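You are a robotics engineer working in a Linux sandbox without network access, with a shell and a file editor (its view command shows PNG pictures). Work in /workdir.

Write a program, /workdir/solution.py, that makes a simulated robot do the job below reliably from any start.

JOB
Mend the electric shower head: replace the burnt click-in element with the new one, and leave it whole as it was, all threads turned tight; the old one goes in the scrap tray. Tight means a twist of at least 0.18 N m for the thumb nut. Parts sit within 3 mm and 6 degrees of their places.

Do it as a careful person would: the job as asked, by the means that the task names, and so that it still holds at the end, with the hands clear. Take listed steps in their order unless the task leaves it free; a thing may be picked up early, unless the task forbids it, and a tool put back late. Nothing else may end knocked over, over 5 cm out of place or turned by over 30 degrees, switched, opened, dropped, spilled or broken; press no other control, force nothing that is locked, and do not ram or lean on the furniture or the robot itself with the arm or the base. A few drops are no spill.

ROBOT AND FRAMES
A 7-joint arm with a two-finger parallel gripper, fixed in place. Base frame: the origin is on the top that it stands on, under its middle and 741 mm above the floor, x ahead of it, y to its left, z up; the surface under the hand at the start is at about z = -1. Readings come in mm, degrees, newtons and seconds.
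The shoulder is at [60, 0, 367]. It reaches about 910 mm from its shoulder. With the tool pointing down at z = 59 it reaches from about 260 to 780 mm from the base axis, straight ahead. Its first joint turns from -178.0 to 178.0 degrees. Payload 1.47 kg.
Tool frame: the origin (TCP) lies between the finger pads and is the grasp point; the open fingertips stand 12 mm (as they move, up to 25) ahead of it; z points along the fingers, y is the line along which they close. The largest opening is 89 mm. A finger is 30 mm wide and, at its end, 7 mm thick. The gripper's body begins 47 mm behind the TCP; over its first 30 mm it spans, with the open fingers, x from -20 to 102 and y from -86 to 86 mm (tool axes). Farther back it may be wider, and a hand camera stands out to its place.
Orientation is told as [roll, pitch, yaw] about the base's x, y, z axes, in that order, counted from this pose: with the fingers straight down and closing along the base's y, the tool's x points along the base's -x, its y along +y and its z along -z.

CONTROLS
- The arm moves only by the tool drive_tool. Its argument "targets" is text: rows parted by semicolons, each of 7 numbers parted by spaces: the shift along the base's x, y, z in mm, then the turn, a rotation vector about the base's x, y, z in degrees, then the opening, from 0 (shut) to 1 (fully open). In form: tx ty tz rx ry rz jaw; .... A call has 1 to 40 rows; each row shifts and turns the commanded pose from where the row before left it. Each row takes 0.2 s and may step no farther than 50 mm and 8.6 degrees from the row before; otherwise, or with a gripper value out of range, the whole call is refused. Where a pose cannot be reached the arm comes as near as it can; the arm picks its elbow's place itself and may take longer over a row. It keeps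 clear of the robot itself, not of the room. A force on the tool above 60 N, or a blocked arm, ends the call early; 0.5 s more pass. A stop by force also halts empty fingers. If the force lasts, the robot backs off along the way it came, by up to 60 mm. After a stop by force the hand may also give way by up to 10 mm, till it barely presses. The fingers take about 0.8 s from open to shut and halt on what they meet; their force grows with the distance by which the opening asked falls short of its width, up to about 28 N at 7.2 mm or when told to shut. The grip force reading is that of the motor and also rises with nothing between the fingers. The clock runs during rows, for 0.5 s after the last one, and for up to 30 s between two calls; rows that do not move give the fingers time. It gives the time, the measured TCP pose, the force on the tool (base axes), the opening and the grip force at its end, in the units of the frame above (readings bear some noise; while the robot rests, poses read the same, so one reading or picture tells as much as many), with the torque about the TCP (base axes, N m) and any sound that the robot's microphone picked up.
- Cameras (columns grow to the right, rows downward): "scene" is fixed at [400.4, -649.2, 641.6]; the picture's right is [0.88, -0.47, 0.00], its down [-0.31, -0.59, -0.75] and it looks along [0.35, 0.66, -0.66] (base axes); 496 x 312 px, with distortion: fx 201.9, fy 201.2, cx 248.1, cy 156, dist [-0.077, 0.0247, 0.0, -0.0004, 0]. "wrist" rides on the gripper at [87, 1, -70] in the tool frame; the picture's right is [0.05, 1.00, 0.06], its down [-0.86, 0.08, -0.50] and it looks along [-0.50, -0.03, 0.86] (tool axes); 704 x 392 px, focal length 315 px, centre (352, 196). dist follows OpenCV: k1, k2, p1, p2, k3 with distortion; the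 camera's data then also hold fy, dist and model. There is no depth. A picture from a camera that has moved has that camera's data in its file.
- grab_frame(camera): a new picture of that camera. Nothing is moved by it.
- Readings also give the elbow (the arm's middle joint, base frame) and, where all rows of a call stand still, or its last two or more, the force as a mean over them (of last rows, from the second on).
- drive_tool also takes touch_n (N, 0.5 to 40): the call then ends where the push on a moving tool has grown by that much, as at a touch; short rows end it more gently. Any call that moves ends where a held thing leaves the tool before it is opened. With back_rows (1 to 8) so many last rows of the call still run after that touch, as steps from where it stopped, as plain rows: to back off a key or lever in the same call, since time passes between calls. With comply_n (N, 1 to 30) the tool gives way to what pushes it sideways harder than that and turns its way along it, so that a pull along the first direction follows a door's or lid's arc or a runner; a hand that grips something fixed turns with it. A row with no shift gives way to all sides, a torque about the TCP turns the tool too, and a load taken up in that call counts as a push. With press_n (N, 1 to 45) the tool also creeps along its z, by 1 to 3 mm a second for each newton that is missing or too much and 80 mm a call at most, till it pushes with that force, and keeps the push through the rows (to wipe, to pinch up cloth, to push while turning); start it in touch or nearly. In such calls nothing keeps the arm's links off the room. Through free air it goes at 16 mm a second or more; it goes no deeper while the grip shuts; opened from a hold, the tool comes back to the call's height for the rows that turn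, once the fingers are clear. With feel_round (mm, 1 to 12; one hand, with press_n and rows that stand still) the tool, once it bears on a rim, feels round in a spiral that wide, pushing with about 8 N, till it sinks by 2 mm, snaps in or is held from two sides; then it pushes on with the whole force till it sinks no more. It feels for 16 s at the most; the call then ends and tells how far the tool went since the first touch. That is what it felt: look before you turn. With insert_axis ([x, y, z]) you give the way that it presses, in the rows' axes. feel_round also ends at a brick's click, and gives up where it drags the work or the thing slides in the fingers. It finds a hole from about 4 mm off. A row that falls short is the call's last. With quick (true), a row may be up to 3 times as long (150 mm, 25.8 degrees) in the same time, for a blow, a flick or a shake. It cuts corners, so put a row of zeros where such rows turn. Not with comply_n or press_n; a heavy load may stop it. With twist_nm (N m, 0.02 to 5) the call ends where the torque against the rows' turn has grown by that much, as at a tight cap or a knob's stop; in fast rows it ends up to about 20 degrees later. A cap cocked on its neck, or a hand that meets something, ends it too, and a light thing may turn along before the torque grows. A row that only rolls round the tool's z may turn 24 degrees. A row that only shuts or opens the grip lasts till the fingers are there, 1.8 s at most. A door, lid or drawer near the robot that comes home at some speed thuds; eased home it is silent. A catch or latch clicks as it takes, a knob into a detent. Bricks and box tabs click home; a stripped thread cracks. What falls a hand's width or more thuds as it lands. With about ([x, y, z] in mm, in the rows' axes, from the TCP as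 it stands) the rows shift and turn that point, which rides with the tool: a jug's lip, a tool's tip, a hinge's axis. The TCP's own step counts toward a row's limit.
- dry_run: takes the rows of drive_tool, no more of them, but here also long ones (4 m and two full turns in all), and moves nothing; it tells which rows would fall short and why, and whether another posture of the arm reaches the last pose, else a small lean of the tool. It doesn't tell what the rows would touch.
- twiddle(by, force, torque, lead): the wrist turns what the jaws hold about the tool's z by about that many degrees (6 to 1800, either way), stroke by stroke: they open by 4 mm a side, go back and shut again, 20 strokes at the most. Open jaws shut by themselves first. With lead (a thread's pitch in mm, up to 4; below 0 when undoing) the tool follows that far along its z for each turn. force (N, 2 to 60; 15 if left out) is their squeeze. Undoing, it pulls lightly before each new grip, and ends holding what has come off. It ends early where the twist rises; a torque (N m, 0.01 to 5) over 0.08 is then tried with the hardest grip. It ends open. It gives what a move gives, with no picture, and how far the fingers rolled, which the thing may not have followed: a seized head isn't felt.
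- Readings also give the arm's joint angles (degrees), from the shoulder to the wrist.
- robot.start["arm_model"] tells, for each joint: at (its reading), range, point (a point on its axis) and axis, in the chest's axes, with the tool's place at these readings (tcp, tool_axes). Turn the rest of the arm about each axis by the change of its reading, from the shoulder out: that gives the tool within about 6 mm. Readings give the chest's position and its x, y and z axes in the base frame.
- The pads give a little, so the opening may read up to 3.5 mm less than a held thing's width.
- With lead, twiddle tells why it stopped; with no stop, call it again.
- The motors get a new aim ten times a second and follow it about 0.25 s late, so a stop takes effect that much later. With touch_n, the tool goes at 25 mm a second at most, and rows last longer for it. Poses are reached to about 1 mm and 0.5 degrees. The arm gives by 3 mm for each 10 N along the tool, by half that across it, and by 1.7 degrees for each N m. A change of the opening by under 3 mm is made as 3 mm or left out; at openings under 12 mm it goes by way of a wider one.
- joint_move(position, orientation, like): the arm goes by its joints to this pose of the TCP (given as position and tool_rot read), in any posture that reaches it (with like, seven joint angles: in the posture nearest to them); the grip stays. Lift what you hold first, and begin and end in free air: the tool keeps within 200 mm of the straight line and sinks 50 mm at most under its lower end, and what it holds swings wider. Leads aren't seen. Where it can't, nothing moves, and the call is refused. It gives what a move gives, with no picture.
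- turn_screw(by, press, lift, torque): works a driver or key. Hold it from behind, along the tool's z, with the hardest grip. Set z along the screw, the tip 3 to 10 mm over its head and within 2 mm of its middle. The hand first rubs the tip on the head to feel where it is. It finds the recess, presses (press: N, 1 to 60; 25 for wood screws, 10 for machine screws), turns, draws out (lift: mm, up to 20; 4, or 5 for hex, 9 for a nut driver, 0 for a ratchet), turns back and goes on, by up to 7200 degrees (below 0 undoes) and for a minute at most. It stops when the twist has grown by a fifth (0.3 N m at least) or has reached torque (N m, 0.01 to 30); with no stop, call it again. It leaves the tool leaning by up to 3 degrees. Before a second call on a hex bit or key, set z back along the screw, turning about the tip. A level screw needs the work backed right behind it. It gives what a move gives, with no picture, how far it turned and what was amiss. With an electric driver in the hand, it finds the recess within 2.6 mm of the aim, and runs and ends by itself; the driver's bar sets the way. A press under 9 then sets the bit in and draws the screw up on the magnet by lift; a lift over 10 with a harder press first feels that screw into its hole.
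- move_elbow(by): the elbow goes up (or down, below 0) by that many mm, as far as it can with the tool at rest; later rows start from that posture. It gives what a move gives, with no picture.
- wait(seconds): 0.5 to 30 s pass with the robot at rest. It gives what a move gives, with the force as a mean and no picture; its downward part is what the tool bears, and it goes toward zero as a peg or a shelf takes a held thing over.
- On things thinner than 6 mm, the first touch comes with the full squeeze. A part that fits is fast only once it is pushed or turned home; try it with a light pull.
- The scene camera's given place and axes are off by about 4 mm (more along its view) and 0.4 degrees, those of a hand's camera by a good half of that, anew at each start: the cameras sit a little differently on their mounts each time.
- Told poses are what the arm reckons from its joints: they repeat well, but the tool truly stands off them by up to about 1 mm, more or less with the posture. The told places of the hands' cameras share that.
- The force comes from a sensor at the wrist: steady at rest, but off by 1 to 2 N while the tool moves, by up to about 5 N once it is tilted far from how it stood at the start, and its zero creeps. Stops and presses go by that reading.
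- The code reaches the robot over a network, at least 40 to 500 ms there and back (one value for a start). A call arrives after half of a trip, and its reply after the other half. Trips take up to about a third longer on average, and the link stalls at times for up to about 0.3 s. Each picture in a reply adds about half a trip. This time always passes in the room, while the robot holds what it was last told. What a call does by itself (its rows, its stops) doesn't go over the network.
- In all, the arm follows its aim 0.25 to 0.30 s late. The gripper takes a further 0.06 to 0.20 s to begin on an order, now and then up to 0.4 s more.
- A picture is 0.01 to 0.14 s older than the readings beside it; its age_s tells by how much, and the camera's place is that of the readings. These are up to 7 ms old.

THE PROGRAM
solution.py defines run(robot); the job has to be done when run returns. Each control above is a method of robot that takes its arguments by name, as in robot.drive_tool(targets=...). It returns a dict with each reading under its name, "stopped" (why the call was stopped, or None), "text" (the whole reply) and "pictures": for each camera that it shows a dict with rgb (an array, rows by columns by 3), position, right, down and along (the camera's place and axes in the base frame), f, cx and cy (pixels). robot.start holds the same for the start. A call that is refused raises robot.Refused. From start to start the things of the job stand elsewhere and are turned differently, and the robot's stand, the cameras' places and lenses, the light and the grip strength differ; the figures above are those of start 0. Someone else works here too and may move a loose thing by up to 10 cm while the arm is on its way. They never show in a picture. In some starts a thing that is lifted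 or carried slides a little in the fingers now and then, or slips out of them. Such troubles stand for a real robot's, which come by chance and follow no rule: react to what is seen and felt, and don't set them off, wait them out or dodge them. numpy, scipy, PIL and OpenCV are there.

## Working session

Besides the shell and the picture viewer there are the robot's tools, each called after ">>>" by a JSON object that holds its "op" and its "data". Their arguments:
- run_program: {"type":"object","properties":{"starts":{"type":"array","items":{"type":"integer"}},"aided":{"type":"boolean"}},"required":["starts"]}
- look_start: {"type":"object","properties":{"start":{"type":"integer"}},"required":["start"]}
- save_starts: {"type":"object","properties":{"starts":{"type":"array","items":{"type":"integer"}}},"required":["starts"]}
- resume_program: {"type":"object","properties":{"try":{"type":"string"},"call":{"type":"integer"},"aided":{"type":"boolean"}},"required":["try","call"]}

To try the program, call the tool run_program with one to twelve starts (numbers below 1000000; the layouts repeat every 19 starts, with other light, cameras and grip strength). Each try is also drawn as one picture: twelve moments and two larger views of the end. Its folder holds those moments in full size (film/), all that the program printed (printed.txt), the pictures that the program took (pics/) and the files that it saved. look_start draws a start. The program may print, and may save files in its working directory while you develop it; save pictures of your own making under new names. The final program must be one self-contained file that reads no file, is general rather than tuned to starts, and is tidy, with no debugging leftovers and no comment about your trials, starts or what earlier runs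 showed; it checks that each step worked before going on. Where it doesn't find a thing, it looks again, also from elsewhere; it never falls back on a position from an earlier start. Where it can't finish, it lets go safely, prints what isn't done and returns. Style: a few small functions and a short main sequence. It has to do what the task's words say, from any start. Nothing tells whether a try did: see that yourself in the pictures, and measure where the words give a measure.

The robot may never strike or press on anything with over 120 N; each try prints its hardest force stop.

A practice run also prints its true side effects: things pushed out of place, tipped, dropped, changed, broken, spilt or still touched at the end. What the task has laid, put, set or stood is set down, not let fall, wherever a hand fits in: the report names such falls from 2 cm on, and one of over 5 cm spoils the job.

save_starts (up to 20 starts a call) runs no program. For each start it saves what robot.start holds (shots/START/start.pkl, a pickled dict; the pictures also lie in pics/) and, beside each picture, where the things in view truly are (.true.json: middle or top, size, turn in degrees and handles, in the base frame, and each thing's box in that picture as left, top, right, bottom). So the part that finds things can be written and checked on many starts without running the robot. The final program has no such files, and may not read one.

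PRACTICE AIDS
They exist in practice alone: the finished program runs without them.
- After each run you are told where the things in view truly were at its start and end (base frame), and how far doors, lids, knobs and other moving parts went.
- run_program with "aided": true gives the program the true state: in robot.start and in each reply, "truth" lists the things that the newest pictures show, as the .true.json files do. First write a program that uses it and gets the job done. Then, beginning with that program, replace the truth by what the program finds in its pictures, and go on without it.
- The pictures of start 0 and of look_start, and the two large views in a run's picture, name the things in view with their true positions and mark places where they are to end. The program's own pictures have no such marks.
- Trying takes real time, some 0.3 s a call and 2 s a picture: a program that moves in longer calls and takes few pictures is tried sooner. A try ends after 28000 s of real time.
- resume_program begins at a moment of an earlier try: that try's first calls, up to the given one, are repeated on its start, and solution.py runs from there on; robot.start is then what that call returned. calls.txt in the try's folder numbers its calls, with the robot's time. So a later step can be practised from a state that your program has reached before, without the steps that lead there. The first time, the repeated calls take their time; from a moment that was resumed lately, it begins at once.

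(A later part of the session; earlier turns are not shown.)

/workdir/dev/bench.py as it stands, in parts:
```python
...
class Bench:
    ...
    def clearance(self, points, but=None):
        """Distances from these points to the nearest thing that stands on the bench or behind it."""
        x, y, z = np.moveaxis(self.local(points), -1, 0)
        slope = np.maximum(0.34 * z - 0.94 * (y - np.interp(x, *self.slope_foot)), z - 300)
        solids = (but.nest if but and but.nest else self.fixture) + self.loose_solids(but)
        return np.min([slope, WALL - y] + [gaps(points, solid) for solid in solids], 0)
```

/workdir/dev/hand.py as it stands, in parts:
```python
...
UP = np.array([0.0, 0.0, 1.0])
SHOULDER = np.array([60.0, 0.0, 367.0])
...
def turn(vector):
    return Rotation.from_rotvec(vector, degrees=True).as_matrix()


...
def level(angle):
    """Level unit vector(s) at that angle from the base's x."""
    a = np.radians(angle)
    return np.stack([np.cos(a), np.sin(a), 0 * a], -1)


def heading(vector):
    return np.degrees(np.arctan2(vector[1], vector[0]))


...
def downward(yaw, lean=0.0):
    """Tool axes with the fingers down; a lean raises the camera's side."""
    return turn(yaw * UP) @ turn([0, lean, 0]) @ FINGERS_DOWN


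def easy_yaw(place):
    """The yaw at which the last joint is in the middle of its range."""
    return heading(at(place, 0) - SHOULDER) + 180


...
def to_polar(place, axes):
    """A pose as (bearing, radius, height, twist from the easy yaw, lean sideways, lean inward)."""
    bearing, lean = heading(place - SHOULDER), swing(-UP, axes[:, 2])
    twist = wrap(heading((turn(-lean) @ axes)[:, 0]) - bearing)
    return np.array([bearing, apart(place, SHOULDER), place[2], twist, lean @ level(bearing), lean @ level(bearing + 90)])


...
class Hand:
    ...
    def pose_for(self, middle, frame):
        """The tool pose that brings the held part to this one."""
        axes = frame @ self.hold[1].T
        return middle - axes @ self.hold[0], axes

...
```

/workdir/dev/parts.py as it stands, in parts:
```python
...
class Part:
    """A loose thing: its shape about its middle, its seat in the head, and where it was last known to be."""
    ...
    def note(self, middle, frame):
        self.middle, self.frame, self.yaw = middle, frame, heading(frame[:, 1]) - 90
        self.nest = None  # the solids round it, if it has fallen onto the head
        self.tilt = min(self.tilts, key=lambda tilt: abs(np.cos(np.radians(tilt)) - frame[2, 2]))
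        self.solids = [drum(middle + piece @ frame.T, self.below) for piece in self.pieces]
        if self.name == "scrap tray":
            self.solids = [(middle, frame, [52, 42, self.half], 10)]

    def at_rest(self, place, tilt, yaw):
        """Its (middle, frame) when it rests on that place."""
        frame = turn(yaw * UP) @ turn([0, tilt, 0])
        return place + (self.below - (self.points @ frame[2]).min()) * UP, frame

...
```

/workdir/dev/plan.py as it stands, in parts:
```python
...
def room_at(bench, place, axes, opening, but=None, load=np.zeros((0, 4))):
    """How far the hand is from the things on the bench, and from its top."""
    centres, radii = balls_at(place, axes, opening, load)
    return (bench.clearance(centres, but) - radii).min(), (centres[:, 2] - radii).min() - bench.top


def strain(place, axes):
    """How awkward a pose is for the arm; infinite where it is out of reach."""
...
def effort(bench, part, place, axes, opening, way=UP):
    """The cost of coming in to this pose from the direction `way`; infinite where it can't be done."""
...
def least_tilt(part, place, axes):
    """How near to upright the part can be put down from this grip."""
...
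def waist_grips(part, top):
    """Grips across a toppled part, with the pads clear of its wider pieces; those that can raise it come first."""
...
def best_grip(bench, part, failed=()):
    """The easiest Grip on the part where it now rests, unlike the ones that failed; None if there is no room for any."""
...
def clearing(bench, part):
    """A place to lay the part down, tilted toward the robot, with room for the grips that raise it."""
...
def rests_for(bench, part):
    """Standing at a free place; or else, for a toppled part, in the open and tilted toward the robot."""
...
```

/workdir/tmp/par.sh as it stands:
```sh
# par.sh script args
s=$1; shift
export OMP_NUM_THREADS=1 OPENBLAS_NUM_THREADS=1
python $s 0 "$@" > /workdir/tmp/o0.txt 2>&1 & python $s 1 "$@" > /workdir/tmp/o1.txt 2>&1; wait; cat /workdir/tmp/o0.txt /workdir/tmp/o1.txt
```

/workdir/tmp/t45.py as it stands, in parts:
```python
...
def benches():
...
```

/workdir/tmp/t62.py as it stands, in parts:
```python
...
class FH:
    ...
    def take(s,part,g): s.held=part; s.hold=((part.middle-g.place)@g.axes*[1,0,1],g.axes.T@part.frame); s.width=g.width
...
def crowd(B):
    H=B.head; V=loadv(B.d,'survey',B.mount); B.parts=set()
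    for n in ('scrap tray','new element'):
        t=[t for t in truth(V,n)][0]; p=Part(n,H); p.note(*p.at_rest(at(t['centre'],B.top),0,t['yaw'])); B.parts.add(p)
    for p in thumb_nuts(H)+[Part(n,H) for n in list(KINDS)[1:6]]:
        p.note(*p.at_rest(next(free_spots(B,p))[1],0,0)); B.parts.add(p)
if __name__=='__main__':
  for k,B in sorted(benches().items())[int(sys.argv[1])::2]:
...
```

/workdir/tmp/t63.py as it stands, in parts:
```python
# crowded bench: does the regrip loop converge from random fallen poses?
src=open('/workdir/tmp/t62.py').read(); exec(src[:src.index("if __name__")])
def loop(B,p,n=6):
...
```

```bash
cd /workdir && cat dev/plan.py
```

```text
# ---------------------------------------------------------------- planning

def box_balls(low, high, step, radius=0.0):
    spans = [np.linspace(a + radius, b - radius, int(np.ceil((b - a - 2 * radius) / step)) + 1) for a, b in zip(low, high)]
    return np.array([[*point, radius] for point in product(*spans)])


@lru_cache
def hand_balls(opening):
    """Balls (centre, radius) that fill the fingers, the gripper's body, the camera and the wrist, in the tool frame."""
    fingers = [box_balls(*box, *size) for box, size in zip(finger_boxes(opening), ((6, 0), (8, 2), (14, 4), (16, 4)) * 2)]
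    body = [((-24, -56, -135), (30, 56, -45)), ((-58, -28, -135), (0, 28, -74)), ((20, -35, -115), (108, 35, -50))]
    return np.vstack(fingers + [box_balls(*box, 16, 10) for box in body] + [[[0, 0, z, 42] for z in range(-150, -260, -20)]])


def balls_at(place, axes, opening, load=np.zeros((0, 4))):
    """The hand, its load and the near end of the forearm as balls in the base frame."""
    balls = np.vstack([hand_balls(round(opening)), load])
    wrist = place - 247 * axes[:, 2]
    hinge = unit(np.cross(axes[:, 2], at(wrist - SHOULDER, 0)))
    joint = wrist + 76 * np.cross(axes[:, 2], hinge)
    forearm = [joint + a * hinge + b * unit(SHOULDER + 50 * UP - joint) for a, b in product((-40, 0, 40), (0, 45, 90, 135))]
    return np.vstack([place + balls[:, :3] @ axes.T, forearm]), np.r_[balls[:, 3], [45] * 12]


def room_at(bench, place, axes, opening, but=None, load=np.zeros((0, 4))):
    """How far the hand is from the things on the bench, and from its top."""
    centres, radii = balls_at(place, axes, opening, load)
    return (bench.clearance(centres, but) - radii).min(), (centres[:, 2] - radii).min() - bench.top


def strain(place, axes):
    """How awkward a pose is for the arm; infinite where it is out of reach."""
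    wrist = place - 247 * axes[:, 2] - SHOULDER
    along = wrist @ axes[:, 2]
    stretch = np.hypot(along, np.sqrt(wrist @ wrist - along ** 2) - 76)
    inner = np.hypot(wrist[0], wrist[1])
    bearing, _, _, twist, *lean = to_polar(place, axes)
    twist, lean = abs(twist) / 120, np.linalg.norm(lean) / 60
    behind = ramp(bearing + 15 * (twist + lean), 85, 105)
    if stretch > 648 or inner < 205 or twist > 1.15:
        return np.inf
    return twist ** 2 + lean ** 2 + 4 * (twist * lean) ** 2 + ramp(stretch, 590, 640) + ramp(inner, 270, 200) + 2 * behind


def effort(bench, part, place, axes, opening, way=UP):
    """The cost of coming in to this pose from the direction `way`; infinite where it can't be done."""
    cost = max(strain(place, axes), strain(place + 45 * way, axes))
    for offset in (0 * way, 22 * way, 45 * way, 45 * way + 35 * UP, 45 * way + 70 * UP):
        if cost < np.inf:
            room, height = room_at(bench, place + offset, axes, opening, part)
            cost += np.inf if room < 1 or height < 0.5 else 4 / room * (1 if offset.any() else 2)
    return cost


def tip_depth(axes, width):
    """How far the lowest corner of the fingertips is under the TCP."""
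    return 15 * abs(axes[2, 0]) - tip_length(width) * axes[2, 2]


def square_grip(part, middle, twist=0.0):
    """The grip from straight above on a standing part."""
    return Grip(middle + part.grip_height * UP, downward(easy_yaw(middle) + twist), part.width, 1.2 * part.width + 12, UP)


def upright_grips(part):
    """Grips (penalty, place, axes, width, opening) on a standing part; a leaning hand is only for moving it to a better place."""
    for twist, lean in product(range(-105, 106, 15), (0, -20, 20, 40, 55)):
        axes = downward(easy_yaw(part.middle) + twist, lean)
        pinch = part.middle + (part.grip_height - tip_length(part.width) + 11) * UP
        yield (8 if lean else 0), pinch - (tip_length(part.width) - 11) * axes[:, 2], axes, part.width, part.width + 18


def least_tilt(part, place, axes):
    """How near to upright the part can be put down from this grip."""
    balls = hand_balls(round(part.width))
    for tilt in part.tilts:
        up = turn((tilt - part.tilt) * part.frame[:, 1])[2]
        height = ((place - part.middle - part.points @ part.frame.T) @ up).max() + max(part.drops(tilt))
        if tilt == part.tilt or (height + (balls @ [*up @ axes, -1]).min() > 0.8 and up @ axes[:, 2] < -0.49):
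            return tilt


def waist_grips(part, top):
    """Grips across a toppled part, with the pads clear of its wider pieces; those that can raise it come first."""
    waist, tip = part.middle + part.waist * part.frame[:, 2], tip_length(part.width)
    waist[2] = max(waist[2], top + 8.2)
    wider = part.middle + part.points[abs(part.points[:, 1]) > part.width / 2 + 0.7] @ part.frame.T
    for turned, lean, reach in product((0, 180), np.arange(-45, 61, 7.5), ((-10, -8), range(-6, 7, 2), (8, 10))):
        axes, options = downward(part.yaw + turned, -lean if turned else lean), []
        for across, depth in product(reach, (3, 4.5, 6.5, 9, 12)):
            place = waist - axes @ [across, 0, tip - depth]
            x, _, z = ((wider - place) @ axes).T
            if place[2] - tip_depth(axes, part.width) > top + 1.8 and not ((abs(x) < 16.5) & (z < tip + 1.5)).any():
                tilt = least_tilt(part, place, axes)
                options.append((bool(tilt) + tilt / 30 + 2.5 * (tilt == part.tilt) + 3 / min(depth, 15 - abs(across)), place))
        if options and (lean < 50 or abs(to_polar(waist, axes)[3]) < 20):
            penalty, place = min(options, key=lambda option: option[0])
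            for aside in (0, -5, 5, -8, 8):
                yield penalty + (aside / 6) ** 2, place + aside * axes[:, 1], axes, part.width, part.width + 18


def end_grips(part, top):
    """Grips on a toppled part from end to end or from corner to corner, for where its sides are out of reach."""
    points = part.points @ part.frame.T
    for turned, slant in product((90, -90), range(-55, 56, 11)):
        yaw = part.yaw + turned + slant
        across = points @ level(yaw + 90)
        width, ends = np.ptp(across), [points[across > across.max() - 1].mean(0), points[across < across.min() + 1].mean(0)]
        for lean, aside in product(range(-50, 51, 5), (0, -6, 6, -11, 11)):
            axes = downward(yaw, lean)
            pinch = part.middle + at(np.mean(ends, 0), 0) - aside * axes[:, 0]
            depth = (top + 2 + tip_depth(axes, width) - pinch[2]) / -axes[2, 2]
            spread = abs(at(ends[0] - ends[1], 0) @ axes) / 2
            margin = min(tip_length(width) - depth - spread[2], 15 - abs(aside) - spread[0])
            if margin > 3 and width + 9 < FULL_OPENING:
                yield 5 + part.tilt / 30 + abs(slant) / 12 + 8 / margin, pinch - depth * axes[:, 2], axes, width, width + 9


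def face_grips(part):
    """Shallow grips on the upper edges of a toppled part's two end faces."""
    body = part.points[apart(part.points.T, (0, 0)) > part.width / 2 - 1, 2]
    centre = part.middle + (body.min() + body.max()) / 2 * part.frame[:, 2]
    for turned, skew, depth, aside in product((90, -90), (0, -7, 7, -14, 14), (3.5, 5, 6.5), range(-9, 10, 3)):
        axes, width = downward(part.yaw + turned + skew), np.ptp(body) + abs(skew) / 5
        place = centre + axes @ [aside, 0, depth - part.width / 2 - tip_length(width)]
        yield 6 + 90 / depth + aside ** 2 / 6 + abs(skew), place, axes, width, width + 9


def fallen_grips(bench, part):
    """Grips on a part that lies askew on the head: those for its nearest way to rest, tipped along with it."""
    twin, axis = Part(part.name, bench.head), part.frame[:, 2]
    twin.note(*twin.at_rest(at(part.middle, 0), part.tilt, heading(axis)))
    tipping = turn(swing(twin.frame[:, 2], axis))
    grips = chain(waist_grips(twin, 0), face_grips(twin) if 80 < part.tilt < 100 else ()) if part.tilt else upright_grips(twin)
    for (penalty, place, axes, width, _), roll in product(grips, range(-36, 37, 9) if part.tilt else [0]):
        rolled = turn(roll * axis) @ tipping
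        pose = part.middle + rolled @ (place - twin.middle), rolled @ axes
        if strain(*pose) < np.inf and room_at(bench, *pose, width, part)[0] > 0:
            yield from ((penalty / 3 + 28 / spare, *pose, width, width + spare) for spare in (7, 12, 18))


def best_grip(bench, part, failed=()):
    """The easiest Grip on the part where it now rests, unlike the ones that failed; None if there is no room for any."""
    if part.nest:
        grips = fallen_grips(bench, part)
    else:
        grips = chain(waist_grips(part, bench.top), end_grips(part, bench.top)) if part.tilt else upright_grips(part)
    best = np.inf, None
    for penalty, place, axes, width, opening in sorted(grips, key=lambda g: g[0] + strain(*g[1:3])):
        penalty += 2 * sum(apart(place, grip.place) < 15 and np.linalg.norm(axes - grip.axes) < 0.8 for grip in failed)
        for extra, way in ((0, UP), (0.5, -axes[:, 2])):
            if penalty + extra + strain(place, axes) < best[0]:
                cost = penalty + extra + effort(bench, part, place, axes, opening, way)
                best = min(best, (cost, Grip(place, axes, width, opening, way)), key=lambda b: b[0])
    LOG("grip cost", part.name, best[0])
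    return best[1]


def shoves(bench, part):
    """Level pushes (penalty, start, end) through the part's place, along free ways; the more room they lead to, the better."""
    outline = part.points[::3] @ part.frame.T
    size = apart(outline.T, (0, 0)).max()
    for way, length in product(level(bench.head.yaw + np.arange(0, 360, 15)), (10, 35, 70, 110)):
        track = part.middle + np.outer(np.arange(0, length + size + 10, 5), way)
        room, goal = bench.clearance(track[:, None] + 0.8 * outline, part).min(1), at(track[-1], bench.top + 30)
        if room.min() > min(room[0] - 0.5, 8) and bench.covers(goal + 60 * way):
            penalty = length / 60 + sum(min(effort(bench, part, goal, downward(easy_yaw(goal) + a), 60), 4) for a in (-60, 0, 60))
            penalty += max(abs(apart(goal, SHOULDER) - 480) - 200, 0) / 10
            for aside in (0, -5, 5, -10, 10):
                through = at(part.middle, bench.top) + aside * np.cross(UP, way)
                yield penalty + (aside / 8) ** 2, through - (size + 26) * way, through + length * way


def best_shove(bench, part):
    """The tool's (start, end, axes) for the easiest of those pushes with shut fingertips."""
    bearing, leans = heading(part.middle - SHOULDER), range(-48, 49, 16)
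    hands = [from_polar([bearing, 0, 0, *turns])[1] for turns in product(range(-120, 121, 30), leans, leans)]
    tips = [(at(-tip_length(0) * axes[:, 2], tip_depth(axes, 0) + 7 * abs(axes[2, 1]) + 2.5), axes) for axes in hands]
    tips = [(strain(part.middle + offset, axes), offset, axes) for offset, axes in tips]
    for (penalty, start, end), (cost, offset, axes) in sorted(product(shoves(bench, part), tips), key=lambda p: p[0][0] + p[1][0]):
        places = np.linspace(start, end, 7) + offset
        if cost < np.inf and all(room_at(bench, places[i], axes, 0, part)[0] > 2 for i in (3, 1, 6, 2, 4, 5)):
            if effort(bench, None, places[0], axes, 0, -axes[:, 2]) + strain(places[-1], axes) < np.inf:
                LOG("shove cost", penalty, cost)
                return places[0], places[-1], axes
    raise Trouble(f"the {part.name} lies where the hand can't get at it")


def free_spots(bench, part):
    """Bare places (penalty, place) for the part: before its seat, and the roomier the better. The plate has first choice."""
    spots, bare = bench.grid[::2, ::2].reshape(-1, 3), bench.room[::2, ::2].ravel()
    spare, plate = np.minimum(bare + 10, bench.clearance(spots)) - part.radius, Part("spray plate", bench.head)
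    if plate.name not in (other.name for other in bench.parts | {part}):
        spare = np.minimum(spare, apart(spots.T, next(free_spots(bench, plate))[1]) - plate.radius - part.radius)
    penalty = (apart(spots.T, part.seat - 50 * bench.head.axes[:, 1]) / 100 + 3 * ramp(abs(apart(spots.T, SHOULDER) - 450), 150, 250)
               + 3 * ramp(spare, 45, 10) + 2 * ramp(bench.clearance(spots + 110 * UP), 110, 60) + np.where(spare > 12, 0, np.inf))
    for _ in range(12):
        spot = spots[penalty.argmin()]
        grips = (square_grip(part, spot + part.half * UP, twist) for twist in range(-90, 91, 30))
        if any(effort(bench, part, grip.place, grip.axes, part.width + 18) < 6 for grip in grips):
            yield penalty.min(), spot
        penalty[apart(spots.T, spot) < 50] = np.inf


def clearing(bench, part):
    """A place to lay the part down, tilted toward the robot, with room for the grips that raise it."""
    def cost(spot):
        turned = turn(heading(spot - SHOULDER) * UP)
        raising = (effort(bench, part, spot + turned @ (place - ahead), turned @ axes, opening) for _, place, axes, _, opening in grips)
        laying = effort(bench, part, spot + 32 * UP, downward(easy_yaw(spot)), part.width + 18)
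        return laying + min(20, *raising) + apart(spot, part.middle) / 500

    twin, ahead, spots = Part(part.name, bench.head), 600 * level(0), bench.grid[::4, ::4]
    twin.note(*twin.at_rest(ahead, part.tilt, 180))
    grips = sorted(waist_grips(twin, 0), key=lambda grip: grip[0] + strain(*grip[1:3]))[:4]
    return min(spots[np.minimum(bench.room[::4, ::4], bench.clearance(spots, part)) > part.half + 18], key=cost)


def best_drop(hand, bench, rests):
    """Of these (penalty, (middle, frame)) for the held part, the tool pose for the easiest."""
    best = np.inf, None
    poses = [(penalty, hand.pose_for(*rest)) for penalty, rest in rests]
    for penalty, pose in sorted(poses, key=lambda p: p[0] + strain(*p[1])):
        if penalty + strain(*pose) < best[0]:
            best = min(best, (penalty + effort(bench, hand.held, *pose, hand.width + 16), pose), key=lambda b: b[0])
    LOG("drop cost", hand.held.name, best[0])
    if best[1] is None:
        raise Trouble(f"there is no way to put the {hand.held.name} down")
    return best[1]


def rests_for(bench, part):
    """Standing at a free place; or else, for a toppled part, in the open and tilted toward the robot."""
    for (penalty, spot), yaw, gap in product(free_spots(bench, part), range(0, 360, 15), part.drops(0)):
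        yield penalty + gap, part.at_rest(spot + (gap - part.below) * UP, 0, yaw)
    spot = clearing(bench, part) if part.tilt else None
    for tilt in part.tilts[1:part.tilts.index(part.tilt) + 1]:
        for yaw, gap in product(range(-180, 180, 10), part.drops(tilt)):
            yield 12 + tilt / 3 + abs(yaw) / 25 + gap / 3, part.at_rest(spot + gap * UP, tilt, easy_yaw(spot) + yaw)


def legs(start, end):
    """Poses that split a way into pieces short enough for joint moves."""
    change = to_polar(*end) - to_polar(*start)
    return arc(start, end, 1 + int(max(abs(change[0]) / 70, np.linalg.norm(change[4:]) / 45)))


def joint_path(hand, start, end):
    """The poses that the tool passes in those joint moves."""
    joints = hand.arm.posture(*start, like=hand.joints)
    for leg in legs(start, end):
        for joints in np.linspace(joints, hand.arm.posture(*leg), 16):
            yield hand.arm.pose(joints)


def lowest_clear(floor, is_clear):
    """The lowest height from `floor` up that passes the test."""
    for z in np.arange(min(floor, 400), 420, 10):
        if is_clear(z):
            return z
    raise Blocked("there is no clear way for the hand")


def carry(hand, bench, place, axes):
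    """Takes the held part to this pose, as low over the bench as the things on it allow."""
    def clear_height(spot, turned):
        return lowest_clear(floor, lambda z: min(room_at(bench, at(spot, z), turned, hand.width, load=hand.load())) > 22)

    start, floor = (hand.aim, hand.aim_axes), min(hand.aim[2], place[2])
    poses = [start] + arc(start, (place, axes), len(steps(start, (at(place, hand.aim[2]), axes), 14)))
    needed = ndimage.maximum_filter([hand.aim[2], *(clear_height(*pose) for pose in poses), place[2]], 3)[1:-1]
    heights = [max(needed - 14 * abs(np.arange(len(poses)) - index)) for index in range(len(poses))]
    hand.go(place, axes, via=[(at(spot, z), turned) for (spot, turned), z in zip(poses, heights)])


def travel(hand, bench, place, axes, opening=FULL_OPENING):
    """Goes to this pose clear of everything. An empty hand goes up, across by its joints, and down while it opens."""
    def ends(z):
        return (at(hand.aim, max(z, hand.aim[2])), hand.aim_axes), (at(place, max(z, place[2])), axes)

    def is_clear(z):
        poses = chain(ends(z), arc(*ends(z), 24), joint_path(hand, *ends(z)))
        return all(min(room_at(bench, *pose, max(hand.width, opening))) > 14 for pose in poses)

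    if hand.held:
        return carry(hand, bench, place, axes)
    start, end = ends(lowest_clear(min(hand.aim[2], place[2]), is_clear))
    if start[0][2] > hand.aim[2] + 1:
        hand.go(*start)
    for leg in legs(start, end):
        hand.jump(*leg)
    if np.linalg.norm(hand.aim - place) > 1 or opening != hand.opening:
        hand.go(place, axes, opening)
```

```bash
cd /workdir && cat dev/job.py dev/final.py dev/build.sh dev/dbg.py
```

```text
# ---------------------------------------------------------------- picking up and putting down

def close_on(hand, part, grip):
    """Comes in the last bit and grips; backs off if the fingers don't find the part as expected."""
    hand.line(grip.place, 5, touch_n=4)
    if np.linalg.norm(hand.place - grip.place) < 3.5:
        hand.grip(0)
        if min(part.width, grip.width) - 4 < hand.width < grip.width + (9.5 if part.nest else 3.2):
            return hand.take(part)
        hand.grip(grip.opening)
    hand.line(grip.place + 45 * grip.way)
    raise Missed(f"the {part.name} was not gripped")


def pick_up(hand, bench, part, grip):
    travel(hand, bench, grip.place + 45 * grip.way, grip.axes, grip.opening)
    if not part.nest:
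        view = bench.hide_others(hand.view("hover " + part.name), part)
        score, middle, _ = match(bench, part, [view], part.middle, [part.frame], 8, 1.0)[0]
        SEEN(part, score, middle, part.frame)
        if score < 0.4 or apart(middle, part.middle) > 5:
            raise Missed(f"the {part.name} has moved")
    elif part.tilt:
        axis, across = part.frame[:, 2], unit(np.cross(part.frame[:, 2], grip.axes[:, 2]))
        part.frame = np.column_stack([np.cross(across, axis), across, axis])
    close_on(hand, part, grip)
    bench.parts.remove(part)
    hand.line(grip.place + 45 * grip.way, 10)


def shove(hand, bench, part):
    """Pushes a hemmed-in part into the open."""
    start, end, axes = best_shove(bench, part)
    travel(hand, bench, start - 45 * axes[:, 2], axes, 0)
    hand.grip(0)
    if not hand.line(start, 5, touch_n=4):
        hand.line(end, 4, touch_n=5)
        hand.line(start)
    hand.line(start - 45 * axes[:, 2])
    part.note(at(end, part.middle[2]), part.frame)


def set_down(hand, bench, part, rests, levels=(0.0,)):
    """Lowers the part onto the easiest of the rests till it bears, which is at one of `levels` above it, and lets go."""
    (place, axes), last = best_drop(hand, bench, rests), np.inf
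    travel(hand, bench, place + (max(levels) + 16) * UP, axes)
    while hand.line(at(hand.aim, place[2] - 11), 1.5, touch_n=1.5):
        height = hand.place[2] - place[2]
        part.below = min(levels, key=lambda z: abs(height - z))
        if abs(height - part.below) < 2 or last - height < 1.2:
            break
        last = height
    LOG("set down", part.name, hand.place[2] - place[2])
    hand.release()
    bench.parts.add(part)
    hand.rise(45)
    SHOT(hand, "parked", part)


def park(hand, bench, part):
    set_down(hand, bench, part, rests_for(bench, part), (0.0, part.below))


def move(hand, bench, part, put=None):
    """Takes the part from wherever it is, regrips till it hangs upright in a square grip, and has `put` place it.

    Without `put` it is left standing, ready for that grip. A part that is missed or lost is looked for and taken anew.
    """
    failed, doubt = [], False
    for _ in range(16):
        try:
            if hand.held:
                park(hand, bench, part)
            if part not in bench.parts:
                (unscrew if part.name == "thumb nut" else lift_out)(hand, bench, part)
                return put(hand, bench, part)
            locate(hand, bench, part, doubt)
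            if part.stuck and not part.below:
                fallen, part.stuck = part.stuck, None
                fallen.note(part.middle, part.frame)
                bench.parts.add(fallen)
                move(hand, bench, fallen, put)
                continue
            grip = best_grip(bench, part, failed)
            if grip is None and part.nest:
                break
            if grip is None or (len(failed) > 2 and not part.nest):
                failed.clear()
                shove(hand, bench, part)
                raise Missed(f"there was no room to grip the {part.name}")
            square = not part.tilt and not part.nest and grip.axes[2, 2] < -0.999
            if square and not put:
                return
            failed.append(grip)
            pick_up(hand, bench, part, grip)
            failed.clear()
            if square:
                return put(hand, bench, part)
        except Missed as miss:
            print(f"Trying again: {miss}")
            doubt, fell_over_seat = True, "dark" in part.colours and 0 < apart(part.middle, part.seat) < 25
            if not hand.held and not fell_over_seat:
                bench.parts.add(part)
    raise Trouble(f"the {part.name} could not be brought to its place")


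# ---------------------------------------------------------------- the nuts

def stroke(hand, sense, **options):
    """Turns the nut by two thirds of a turn, following its thread; a sense of 1 undoes it."""
    return hand.drive([hand.still(0)] + [[0, 0, sense / 15, 0, 0, 24 * sense, 0]] * 10, **options)


def wind_back(hand, place, twist):
    """Lets go of the nut and turns the open hand to this twist."""
    opening = hand.width + 11
    hand.drive([[0, 0, hand.place[2] - hand.aim[2], 0, 0, 0, hand.opening], hand.still(opening)])
    hand.settle()
    count = int(abs(twist - hand.twist) / 23.9) + 1
    centring = [*place - hand.aim, *swing(hand.aim_axes[:, 2], -UP), opening]
    hand.drive([centring] + [[0, 0, 0, 0, 0, (twist - hand.twist) / count, opening]] * count + [hand.still()] * 2)
    hand.settle()


def lifts_off(hand):
    """Whether the held part follows a light pull."""
    free = hand.place[2] + 6
    for _ in range(8):
        hand.bear(-8)
        if hand.place[2] > free or hand.force[2] < hand.idle[2] - 4:
            break
    return hand.place[2] > free


def grip_in_seat(hand, bench, part, twist=0.0, above=0.0):
    """Grips the part where it sits in the head, higher up if the fingers meet it early; returns the place of that grip."""
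    grip = square_grip(part, part.seat + above * UP, twist)
    travel(hand, bench, grip.place + 28 * UP, grip.axes, grip.opening)
    raised = (hand.place[2] + 2.5 - grip.place[2]) * UP if hand.line(grip.place, 5, touch_n=4) else 0
    part.note(part.seat + raised, bench.head.axes)
    close_on(hand, part, grip._replace(place=grip.place + raised))
    return grip.place + raised


def unscrew(hand, bench, nut):
    place = grip_in_seat(hand, bench, nut, -120, 1)
    for count in range(1, 18):
        stroke(hand, 1)
        if count > 3 and lifts_off(hand):
            return
        wind_back(hand, place + min(count * 2 / 3, 6) * UP, -120)
    raise Trouble("a thumb nut does not come off")


def screw_on(hand, bench, nut):
    """Starts the nut on its stud and runs it down till it is snug."""
    axes, turns = downward(easy_yaw(nut.seat) + 120), 0
    home = nut.seat - axes @ hand.hold[0]
    lower_into(hand, bench, nut, home + 7.5 * UP, axes, 4, slack=0)
    for count in range(1, 20):
        stopped = stroke(hand, -1, twist_nm=0.12, **({"press_n": 3} if count < 3 else {}))
        turns += (120 - hand.twist) / 360
        if count == 1 and lifts_off(hand):
            raise Missed("the thumb nut did not take its thread")
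        if stopped and turns > 3 and hand.twist > 50:
            LOG("turns", turns)
            hand.release()
            hand.rise(45)
            return SHOT(hand, "snug", nut)
        wind_back(hand, home + max(6 - turns, 0) * UP, 120)
    raise Trouble("a thumb nut does not run down")


def tighten(hand, bench, nut):
    """Turns till the wrist feels well over the twist asked for, as far as the pads can give that."""
    for _ in range(4):
        with suppress(Missed):
            grip_in_seat(hand, bench, nut, 50, -1)
            felt = 0
            while felt < TIGHT + 0.14 and hand.twist > -50:
                hand.drive([[0, 0, 0, 0, 0, -4, 0]])
                felt = max(felt, hand.torque[2])
            LOG("felt", felt, hand.twist)
            hand.release()
            hand.rise(45)
            if felt > TIGHT + 0.03:
                return SHOT(hand, "tight", nut)
    raise Trouble("a thumb nut does not come tight")


# ---------------------------------------------------------------- the parts inside

def ease_off(hand, z):
    """Rocks the held part just over its seat, so that what clings loosely under it slides back into place."""
    hand.line(at(hand.aim, z), 4, touch_n=30)
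    for _ in range(6):
        hand.drive([[*3.5 * side * hand.aim_axes[:, 1], 0, 0, 0, 0] for side in (1, 1, -1, -1, -1, -1, 1, 1) * 5])


def lift_out(hand, bench, part):
    """Pulls the part out of its seat, no harder than it takes."""
    place = grip_in_seat(hand, bench, part)
    for force in range(10, 48, 4):
        hand.bear(-force)
        if hand.place[2] > place[2] + 5:
            if part.below:
                ease_off(hand, place[2] + part.depth + 2.5)
            if hand.line(at(hand.aim, place[2] + part.depth + part.below + 12), 4, touch_n=30):
                break
            return
    raise Trouble(f"the {part.name} does not come out")


def open_head(hand, bench, nuts):
    """Takes the nuts and the parts over the element off and parks them; returns them in that order."""
    plate, restrictor, strainer, chamber, spacer = stack = [Part(name, bench.head) for name in list(KINDS)[1:6]]
    # The chamber may stick to the strainer. The height at which the strainer comes to rest tells whether it did.
    strainer.below = strainer.seat[2] - strainer.half - chamber.seat[2] + chamber.half
    for part in nuts + stack:
        if part is not chamber or not strainer.below:
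            STEP("out " + part.name, hand)
            move(hand, bench, part, park)
    if strainer.below:
        strainer.stuck = chamber
    return [part for part in nuts + stack if part in bench.parts]


def lower_into(hand, bench, part, place, axes, depth, slack=3.2):
    """Brings the held part to bear at `place`, giving way sideways for the last `depth` mm and feeling round if it sits up."""
    travel(hand, bench, place + (depth + 18) * UP, axes)
    SHOT(hand, "over", part)
    hand.line(place + (depth + 3) * UP, 3, touch_n=4)
    hand.line(place - 8 * UP, 2, touch_n=4, comply_n=1.5)
    if hand.place[2] > place[2] + slack:
        hand.drive([hand.still()] * 2, press_n=8, feel_round=4)
    LOG("seated", part.name, hand.place[2] - place[2])
    if not (-2 if part.below else -6.5) < hand.place[2] - place[2] < 3.2:
        hand.line(at(hand.aim, place[2] + depth + 18), 5)
        raise Missed(f"the {part.name} does not sit right")


def put_back(hand, bench, part):
    """Seats the part, turned as it was unless the wrist needs it a third of a turn further."""
    poses = [hand.pose_for(part.seat, turn(angle * UP) @ bench.head.axes) for angle in (0, 120, 240)]
    place, axes = min(poses, key=lambda pose: max(strain(*pose), 0.9))
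    lower_into(hand, bench, part, place, downward(heading(-axes[:, 0])), max(part.depth, part.below))
    for force in (6, 6, 0):
        hand.bear(force)
    hand.release()
    hand.rise(45)
    SHOT(hand, "seated", part)


def click_in(hand, bench, element):
    """Turns the new element on its socket till the plug drops into the slot, and presses it home."""
    def entered():
        return hand.place[2] < home[2] + 3.5 or "snap" in hand.heard

    axes = downward(easy_yaw(element.seat) - 105)
    home = element.seat - axes @ hand.hold[0]
    travel(hand, bench, home + 25 * UP, axes)
    SHOT(hand, "over", element)
    hand.heard = ""
    hand.line(home, 1.5, touch_n=2)
    for _ in range(18):
        if entered() or hand.twist > 110:
            break
        centring = [[*at(home - hand.place, 0), 0, 0, 0, 0], hand.still(), hand.still()]
        if hand.drive(centring + [[0, 0, 0, 0, 0, 1.5, 0]] * 14, press_n=5, twist_nm=0.05) and not entered():
            hand.drive([[0, 0, 0, 0, 0, -1, 0]] * 3 + [hand.still()] * 4, press_n=5)
    for force in (*range(8, 49, 4), 50, 50, 50, 50):
        if entered() and "snap" not in hand.heard:
            hand.bear(force)
    hand.bear(0)
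    hand.bear(0)
    if "snap" not in hand.heard and (not entered() or lifts_off(hand)):
        hand.rise(25, 5)
        raise Missed("the new element did not click in")
    hand.release()
    hand.rise(45)
    SHOT(hand, "seated", element)


def scrap(hand, bench, tray):
    """Pulls the burnt element out of its socket, stands it in the tray, and sees that it is there."""
    def stand_in_tray(hand, bench, part):
        locate(hand, bench, tray)
        floor = at(tray.middle, bench.top + 3)
        set_down(hand, bench, part, [(np.hypot(x, y) / 15, part.at_rest(floor + tray.frame @ [x, y, 0], 0, yaw))
                                     for x, y, yaw in product((0, -24, 24), (0, -16, 16), range(0, 360, 15))])

    element = Part("burnt element", bench.head)
    for _ in range(3):
        with suppress(NotFound):
            move(hand, bench, element, stand_in_tray)
        bench.parts.remove(element)
        view = locate(hand, bench, tray)
        area = np.nansum(bench.likeness(view.colours(tray.middle + plane(np.zeros(3), 42, 1.0) @ tray.frame.T), "dark"))
        LOG("in tray", area)
        bench.parts.add(element)
        if area > 200:
            return
    raise Trouble("the burnt element is not in the tray")


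# ---------------------------------------------------------------- the job

def size_up(hand):
    """Finds the head, feels its height, and maps the bench with the tray and the new element on it."""
    head = find_head(hand)
    hand.go(head.centre + 45 * UP, downward(easy_yaw(head.centre)), 0)
    hand.grip(0)
    if not hand.rise(-28, 1, touch_n=2) or abs(hand.place[2] - tip_length(0) - head.centre[2]) > 4:
        raise Trouble("the shower head is not where it was seen")
    head.centre[2] = hand.place[2] - tip_length(0)
    hand.rise(180, 40)
    bench = Bench(head)
    KEEP(head, hand)
    views, tray, new = bench.survey(hand), Part("scrap tray", head), Part("new element", head)
    for part in tray, new:
        fits = [sight(bench, part, [bench.hide_others(view, part)], view.points(view.centre, bench.top), 300) for view in views]
        part.note(*max(fits, key=lambda fit: fit[0])[1:])
        bench.parts.add(part)
        locate(hand, bench, part, doubt=True)
    return bench, tray, new


def withdraw(hand, bench):
    """Puts down what is still held, and takes the hand clear."""
    with suppress(Trouble, hand.robot.Refused):
        if hand.held and lifts_off(hand):
            hand.rise(hand.held.depth + hand.held.below, 4, touch_n=20)
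            park(hand, bench, hand.held)
    with suppress(Trouble, hand.robot.Refused):
        if hand.held:
            hand.line(at(hand.aim, bench.top), 3, touch_n=2)
            hand.release()
        hand.line(at(hand.aim, max(hand.aim[2], 300)), 40)


@safely
def run(robot):
    hand, bench = Hand(robot), None
    todo = ["open the head", "scrap the burnt element", "fit the new element", "close the head", "tighten the thumb nuts"]
    try:
        bench, tray, new = size_up(hand)
        nuts = thumb_nuts(bench.head)
        STEP("stand", hand)
        move(hand, bench, new)
        parked = open_head(hand, bench, nuts)
        todo.pop(0)
        STEP("scrap", hand)
        scrap(hand, bench, tray)
        todo.pop(0)
        STEP("click", hand)
        move(hand, bench, new, click_in)
        todo.pop(0)
        for part in reversed(parked):
            STEP("back " + part.name, hand)
            move(hand, bench, part, screw_on if part in nuts else put_back)
        todo.pop(0)
        for nut in nuts:
            STEP("tighten", hand)
            tighten(hand, bench, nut)
        STEP("DONE", hand)
        print("The shower head is mended.")
    except (Trouble, robot.Refused) as trouble:
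        print(f"Stopped: {trouble}. Not done: {', '.join(todo)}.")
    withdraw(hand, bench)
"""Builds the tidy solution.py: no hooks, no dbg."""
import re, subprocess
DOC = '''"""Mends an electric shower head: swaps its burnt click-in element for the new one.

The hand camera finds the head by its spray holes, and the loose parts by colour and outline. The nuts and the
inner parts are parked on the bench, the elements are changed, and all goes back in the reverse order. Each part
is looked for anew before it is taken, so one that was moved or that slipped is found, stood up and used again.
Lengths are in mm, angles in degrees, forces in N; places are in the base frame unless said otherwise.
"""
'''
src = "".join(open(f"/workdir/dev/{m}.py").read() for m in "hand view head bench parts plan job".split())
out = []
for line in src.split("\n"):
    s = line.strip()
    if re.match(r"(LOG|SAVE|MOVED|SEEN|SHOT|FITS|KEEP|STEP)\(", s) or s == "@safely":
        continue
    line = re.sub(r"return SHOT\(.*\)$", "return", line)
    line = re.sub(r'hand\.view\("[^"]*"( \+ part\.name)?\)', "hand.view()", line)
    line = line.replace('def view(self, tag=""):', "def view(self):")
    out.append(line)
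text = DOC + "\n".join(out)
assert not re.search(r"\b(LOG|SAVE|MOVED|SEEN|SHOT|FITS|KEEP|STEP)\b", text)
open("/workdir/solution.py", "w").write(text)
subprocess.run("cd /workdir; python -m py_compile solution.py; python -m pyflakes solution.py; wc -l solution.py; awk 'length>130' solution.py | wc -l", shell=True)
#!/bin/sh
# build.sh [UNTIL]
cd /workdir/dev; (cat hand.py view.py head.py bench.py parts.py plan.py dbg.py; [ -n "$1" ] && echo "UNTIL='$1'"; cat job.py) > ../solution.py; python -m py_compile ../solution.py; python -m pyflakes ../solution.py 2>/dev/null; wc -l ../solution.py

import pickle, sys, time as _time
np.set_printoptions(suppress=True,precision=2,linewidth=170)
sys.stdout=open('log.txt','w',1)
def LOG(*a): print(*[round(float(v),2) if isinstance(v,(float,np.floating)) else v for v in a])
NPIC=[0]; LAST=[None]; UNTIL=None
def MOVED(h,rows,o):
    r=h.now; q=to_polar(h.place,h.axes); st=r['stopped'] or ''
    for k,v in (('force on the tool changed','TOUCH'),('torque grew','TWIST'),('it sank','SANK')):
        if k in st: st=v+st[14:17]
    print('  m t',r['time'],'n',len(rows),','.join('%s=%s'%(k[:5],v) for k,v in o.items()),'p',*r['position'],'d',*(h.place-h.aim).round(1),'tw %.0f ln %.0f'%(q[3],np.hypot(*q[4:])),'F',*r['wrist_force'],'Tz',r['wrist_torque'][2],'w',r['width'],'j',*map(round,r['joint angles']),st[:200] or (r['text'][r['text'].index('out of reach'):][:130].replace(chr(10),' ') if 'out of reach' in r['text'] else ''),r.get('heard',''))
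def SAVE(h,r,tag,mount=None):
    p=dict(r['pictures']['wrist']); p['tool']=(h.place,h.axes); p['width']=h.width; p['truth']=LAST[0]=r.get('truth'); p['mount']=np.zeros(6) if mount is None else mount; p['hold']=h.hold if h.held else None
    NPIC[0]+=1
    pickle.dump(p,open('v%03d_%s.pkl'%(NPIC[0],tag.replace(' ','_')),'wb'))
def TRUE(part,near):
    ts=[t for t in LAST[0] or [] if part.name.split()[0] in t['name'] and 'centre' in t]
    return min(ts,key=lambda t:apart(t['centre'],near)) if ts else None
def SEEN(part,score,middle,frame):
    t=TRUE(part,middle)
    print('SEEN',NPIC[0],part.name,'%.2f'%score,middle,'tilt %.0f way %.0f'%(np.degrees(np.arccos(np.clip(frame[2,2],-1,1))),heading(frame[:,2])),'from last %.1f'%apart(middle,part.middle),*(('err',middle-t['centre'],'yaw',t['yaw'],'tilt',t['tilt']) if t else ()))
def SHOT(h,tag,part):
    h.view(tag+' '+part.name); m=h.place+h.axes@h.hold[0] if h.held else part.seat if tag in('seated','tight','snug') else part.middle; t=TRUE(part,m)
    print('SHOT',NPIC[0],tag,part.name,*(('true-thought',t['centre']-m,'yaw',t['yaw'],'tilt',t['tilt']) if t else ()))
def FITS(part,fits,views):
    if len(views)>1:
        d={}
        for s,m,f in fits: t=round(np.degrees(np.arccos(np.clip(f[2,2],-1,1)))); d[t]=max(d.get(t,0),round(float(s),3))
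        print('fits',d)
def KEEP(H,h): pickle.dump((H.centre,H.yaw,H.scale,h.mount),open('head.pkl','wb')); print('HEAD',H.centre,H.yaw,H.scale)
def STEP(name,h):
    print('STEP',name,h.now['time'])
    if name==UNTIL: raise KeyError('until')
def safely(f):
    def g(robot):
        try: f(robot)
        except Exception:
            import traceback; traceback.print_exc(file=sys.stdout)
    return g
```

```bash
cd /workdir && sh tmp/par.sh tmp/t62.py
```

```text
7 [('chamber', 665, 3.6, 0), ('new ele', 661, 2.9, 0), ('spacer', 654, 6.5, 0), ('restric', 649, 5.3, 90)]
9 [('chamber', 656, 5.7, 0), ('new ele', 620, 3.4, 0), ('spacer', 641, 6.0, 0), ('restric', 642, 5.5, 90)]
11 [('chamber', 466, 4.9, 0), ('new ele', 645, 3.2, 0), ('spacer', 645, 6.2, 0), ('restric', 635, 5.5, 90)]
13 [('chamber', 707, 3.4, 0), ('new ele', 684, 3.3, 0), ('spacer', 534, 6.0, 0), ('restric', 684, 5.0, 90)]
15 [('chamber', 378, 4.0, 0), ('new ele', 714, 2.1, 0), ('spacer', 673, 4.8, 0), ('restric', 665, 3.9, 90)]
17 [('chamber', 653, 5.2, 0), ('new ele', 657, 3.7, 0), ('spacer', 489, 6.7, 0), ('restric', 657, 5.2, 90)]
0 [('chamber', 480, 5.0, 0), ('new ele', 543, 3.4, 0), ('spacer', 672, 5.9, 0), ('restric', 619, 4.9, 90)]
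2 [('chamber', 650, 5.0, 0), ('new ele', 701, 2.5, 0), ('spacer', 542, 5.0, 0), ('restric', 542, 4.3, 90)]
4 [('chamber', 425, 3.6, 0), ('new ele', 659, 2.6, 0), ('spacer', 659, 5.9, 0), ('restric', 659, 4.7, 90)]
6 [('chamber', 654, 3.8, 0), ('new ele', 660, 2.8, 0), ('spacer', 667, 5.4, 0), ('restric', 660, 4.7, 90)]
8 [('chamber', 651, 6.0, 0), ('new ele', 668, 3.3, 0), ('spacer', 659, 6.6, 0), ('restric', 654, 5.5, 90)]
10 [('chamber', 459, 5.4, 0), ('new ele', 658, 3.6, 0), ('spacer', 654, 7.1, 0), ('restric', 629, 6.0, 90)]
12 [('chamber', 650, 5.5, 0), ('new ele', 634, 4.2, 0), ('spacer', 658, 7.6, 0), ('restric', 654, 6.5, 90)]
14 [('chamber', 650, 6.0, 0), ('new ele', 675, 3.2, 0), ('spacer', 658, 6.5, 0), ('restric', 667, 5.1, 90)]
16 [('chamber', 661, 3.5, 0), ('new ele', 684, 2.0, 0), ('spacer', 632, 5.3, 0), ('restric', 605, 4.0, 90)]
18 [('chamber', 678, 5.0, 0), ('new ele', 659, 3.1, 0), ('spacer', 659, 6.0, 0), ('restric', 659, 4.7, 90)]
1 [('chamber', 653, 4.8, 0), ('new ele', 651, 3.2, 0), ('spacer', 656, 5.7, 0), ('restric', 643, 4.7, 90)]
3 [('chamber', 383, 2.1, 0), ('new ele', 567, 1.6, 94), ('spacer', 572, 4.0, 0), ('restric', 490, 3.3, 90)]
5 [('chamber', 648, 5.4, 0), ('new ele', 660, 3.0, 0), ('spacer', 655, 5.1, 0), ('restric', 635, 4.3, 90)]
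```

```bash
cd /workdir && cat > tmp/t80.py <<'E'
src=open('/workdir/tmp/t62.py').read(); exec(src[:src.index("if __name__")])
for k,B in sorted(benches().items()):
    if k%19!=3: continue
    crowd(B)
    p=[p for p in B.parts if p.name=='new element'][0]; B.parts.remove(p); p.tilt=94.5
    twin=Part(p.name,B.head); twin.note(*twin.at_rest(600*level(0),94.5,180))
    for g in sorted(waist_grips(twin,0),key=lambda g:g[0]+strain(*g[1:3]))[:14]:
        print(round(g[0],2),round(strain(*g[1:3]),2),(g[1]-twin.middle).round(1),to_polar(g[1],g[2]).round(0),least_tilt(twin,g[1],g[2]))
    s=clearing(B,p); print(s,B.head.scale)
    p.note(*p.at_rest(s,94.5,easy_yaw(s))); g=best_grip(B,p); print((g.place-p.middle).round(1),to_polar(g.place,g.axes).round(0),least_tilt(p,g.place,g.axes))
    h=FH(); h.take(p,g)
    R=list(rests_for(B,p))
    out=[]
    for pen,rest in R:
        pose=h.pose_for(*rest)
        if rest[1][2,2]>0.99 and strain(*pose)<np.inf:
            out.append((pen+effort(B,p,*pose,h.width+16),pen,strain(*pose),to_polar(*pose).round(0),room_at(B,*pose,h.width+16,p)))
    for o in sorted(out,key=lambda o:(o[0],o[2]))[:8]: print(o)
E
python tmp/t80.py
```

```text
0.46 0.77 [-11.8  -0.   17.8] [ -0. 528.  32.   0.   0. -53.] 0
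0.46 0.77 [-13.   -0.   16.2] [ -0. 527.  30.   0.   0. -53.] 0
0.43 1.0 [-11.9  -0.   15.1] [ -0. 528.  29.   0.   0. -60.] 0
0.46 1.0 [-15.1  -0.   14.6] [ -0. 525.  28.   0.   0. -60.] 0
1.16 0.77 [-11.8   5.   17.8] [  1. 528.  32.  -1.  -0. -52.] 0
1.16 0.77 [-11.8  -5.   17.8] [ -1. 528.  32.   1.   0. -52.] 0
1.16 0.77 [-13.    5.   16.2] [  1. 527.  30.  -1.  -0. -52.] 0
1.16 0.77 [-13.   -5.   16.2] [ -1. 527.  30.   1.   0. -52.] 0
1.12 1.0 [-11.9   5.   15.1] [  1. 528.  29.  -1.  -1. -60.] 0
1.12 1.0 [-11.9  -5.   15.1] [ -1. 528.  29.   1.   1. -60.] 0
1.16 1.0 [-15.1   5.   14.6] [  1. 525.  28.  -1.  -1. -60.] 0
1.16 1.0 [-15.1  -5.   14.6] [ -1. 525.  28.   1.   1. -60.] 0
2.24 0.77 [-11.8   8.   17.8] [  1. 528.  32.  -1.  -1. -52.] 0
2.24 0.77 [-11.8  -8.   17.8] [ -1. 528.  32.   1.   1. -52.] 0
[ 169.26 -556.64   -8.53] 1.0702808531772954
[-0.3  1.4 16.5] [-79. 566.  22.   0.  -0.   8.] 94.5
(np.float64(inf), np.float64(3.330894960501971), np.float64(3.896156847459552), array([-63., 303.,  18.,   3.,  -5., 102.]), (np.float64(-50.96009040748825), np.float64(-148.0573244805073)))
(np.float64(inf), np.float64(3.330894960501971), np.float64(4.005912161258604), array([-63., 303.,  18., -12.,  20., 100.]), (np.float64(-45.0), np.float64(-153.46701825081198)))
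(np.float64(inf), np.float64(3.330894960501971), np.float64(4.137656529737986), array([-62., 302.,  18.,  17., -30.,  98.]), (np.float64(-93.17301837871877), np.float64(-152.01647511298546)))
(np.float64(inf), np.float64(3.330894960501971), np.float64(4.291516677844121), array([-64., 301.,  18., -26.,  44.,  92.]), (np.float64(-43.84725738128755), np.float64(-146.7560350726584)))
(np.float64(inf), np.float64(3.330894960501971), np.float64(4.408535594342105), array([-61., 300.,  18.,  31., -53.,  87.]), (np.float64(-104.10971086176971), np.float64(-143.30241184547026)))
(np.float64(inf), np.float64(3.330894960501971), np.float64(4.66616541325937), array([-65., 299.,  18., -40.,  66.,  78.]), (np.float64(-42.0), np.float64(-138.033552588284)))
(np.float64(inf), np.float64(3.330894960501971), np.float64(4.86162547289824), array([-60., 298.,  18.,  45., -73.,  72.]), (np.float64(-102.46995683232998), np.float64(-135.27771388979937)))
(np.float64(inf), np.float64(3.330894960501971), np.float64(5.4800691759530284), array([-66., 296.,  18., -54.,  83.,  59.]), (np.float64(-37.06724318950659), np.float64(-131.30845861731126)))
```

```bash
cd /workdir && cat > tmp/t80.py <<'E'
src=open('/workdir/tmp/t62.py').read(); exec(src[:src.index("if __name__")])
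for k,B in sorted(benches().items()):
    if k%19!=3: continue
    crowd(B)
    p=[p for p in B.parts if p.name=='new element'][0]; B.parts.remove(p); p.tilt=94.5
    ahead=600*level(0)
    twin=Part(p.name,B.head); twin.note(*twin.at_rest(ahead,94.5,180))
    G=sorted(waist_grips(twin,0),key=lambda g:g[0]+strain(*g[1:3]))
    for g in G:
        if abs(g[1][1])<1 and g[0]+strain(*g[1:3])<8: print(round(g[0],2),round(strain(*g[1:3]),2),(g[1]-twin.middle).round(1),to_polar(g[1],g[2]).round(0),least_tilt(twin,g[1],g[2]))
    spots=B.grid[::4,::4]; S=spots[np.minimum(B.room[::4,::4],B.clearance(spots,p))>p.half+18]
    out=[]
    for spot in S:
        turned=turn(heading(spot-SHOULDER)*UP)
        r=[round(effort(B,p,spot+turned@(pl-ahead),turned@ax,op),1) for _,pl,ax,_,op in G[:8]]
        out.append((min(r),spot.round(0),r,round(effort(B,p,spot+32*UP,downward(easy_yaw(spot)),p.width+18),1)))
    for o in sorted(out,key=lambda o:o[0])[:8]: print(o)
    print(len(S),B.head.centre,B.head.yaw,[(q.name,q.middle.round(0)) for q in B.parts])
E
python tmp/t80.py
```

```text
0.46 0.77 [-11.8  -0.   17.8] [ -0. 528.  32.   0.   0. -53.] 0
0.46 0.77 [-13.   -0.   16.2] [ -0. 527.  30.   0.   0. -53.] 0
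0.43 1.0 [-11.9  -0.   15.1] [ -0. 528.  29.   0.   0. -60.] 0
0.46 1.0 [-15.1  -0.   14.6] [ -0. 525.  28.   0.   0. -60.] 0
6.98 0.0 [-3.6 -0.  16.4] [ -0. 536.  30.   0.   0.   0.] 94.5
6.98 0.02 [-1.4  0.  16.5] [  0. 539.  30.   0.  -0.   7.] 94.5
6.98 0.02 [-5.7 -0.  16. ] [ -0. 534.  30.   0.   0.  -7.] 94.5
6.98 0.06 [-1.2  0.  16.8] [  0. 539.  31.   0.  -0.  15.] 94.5
7.08 0.0 [-9.6 -0.  16.4] [ -0. 530.  30.   0.   0.   0.] 94.5
7.08 0.02 [-7.4 -0.  17.3] [ -0. 533.  31.   0.  -0.   7.] 94.5
6.98 0.14 [-0.8  0.  17.4] [  0. 539.  31.   0.  -0.  22.] 94.5
7.11 0.02 [-12.   -0.   17.7] [ -0. 528.  31.   0.   0.  -7.] 94.5
7.08 0.06 [-5.1 -0.  17.9] [ -0. 535.  32.   0.  -0.  15.] 94.5
7.11 0.06 [-8.4 -0.  17.7] [ -0. 532.  32.   0.   0. -15.] 94.5
7.08 0.14 [-2.7  0.  18.2] [  0. 537.  32.   0.  -0.  22.] 94.5
7.32 0.06 [-14.8  -0.   18.1] [ -0. 525.  32.   0.   0. -15.] 94.5
7.32 0.14 [-11.5  -0.   18.5] [ -0. 529.  32.   0.   0. -22.] 94.5
7.32 0.25 [-12.1  -0.   18.1] [ -0. 528.  32.   0.   0. -30.] 94.5
7.08 0.51 [-0.3  0.  18.2] [  0. 540.  32.   0.  -0.  30.] 94.5
7.11 0.57 [ 2.7  0.  19.3] [  0. 543.  33.   0.  -0.  30.] 94.5
7.65 0.14 [-17.6  -0.   17.6] [ -0. 522.  31.   0.   0. -22.] 94.5
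7.32 0.56 [-9.4 -0.  21.8] [ -0. 531.  36.   0.   0. -45.] 94.5
7.32 0.56 [-12.2  -0.   19. ] [ -0. 528.  33.   0.   0. -45.] 94.5
(np.float64(1.5), array([   3., -787.,   -9.]), [np.float64(1.6), np.float64(1.7), np.float64(3.5), np.float64(3.7), np.float64(1.7), np.float64(1.5), np.float64(1.8), np.float64(1.5)], inf)
(np.float64(1.6), array([   2., -767.,   -9.]), [np.float64(1.7), np.float64(1.8), np.float64(3.3), np.float64(3.8), np.float64(1.8), np.float64(1.6), np.float64(2.0), np.float64(1.7)], inf)
(np.float64(1.7), array([  23., -786.,   -9.]), [np.float64(1.7), np.float64(1.8), np.float64(inf), np.float64(inf), np.float64(1.7), np.float64(1.7), np.float64(1.8), np.float64(1.8)], inf)
(np.float64(1.8), array([   4., -807.,   -9.]), [np.float64(1.9), np.float64(2.0), np.float64(3.4), np.float64(3.7), np.float64(2.0), np.float64(1.8), np.float64(2.1), np.float64(1.9)], inf)
(np.float64(2.1), array([  22., -766.,   -9.]), [np.float64(2.1), np.float64(2.4), np.float64(inf), np.float64(inf), np.float64(2.1), np.float64(2.1), np.float64(2.4), np.float64(2.4)], inf)
(np.float64(2.1), array([  24., -806.,   -9.]), [np.float64(2.1), np.float64(2.2), np.float64(inf), np.float64(inf), np.float64(2.1), np.float64(2.1), np.float64(2.2), np.float64(2.2)], inf)
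(np.float64(2.1), array([   5., -827.,   -9.]), [np.float64(2.2), np.float64(2.2), np.float64(3.0), np.float64(3.1), np.float64(2.2), np.float64(2.1), np.float64(2.3), np.float64(2.1)], inf)
(np.float64(2.2), array([   7., -847.,   -9.]), [np.float64(2.3), np.float64(2.3), inf, inf, np.float64(2.3), np.float64(2.2), np.float64(2.3), np.float64(2.3)], inf)
269 [ 219.38 -393.28  131.6 ] -86.5001847815252 [('spray plate', array([ 107., -681.,   13.])), ('thumb nut', array([ 338., -206.,    2.])), ('restrictor', array([  13., -456.,    1.])), ('chamber', array([ 343., -115.,   29.])), ('thumb nut', array([   7., -356.,    2.])), ('scrap tray', array([ 206., -120.,    6.])), ('strainer', array([  72., -282.,   -2.])), ('spacer', array([   9., -556.,   -3.])), ('thumb nut', array([  66., -513.,    2.]))]
```

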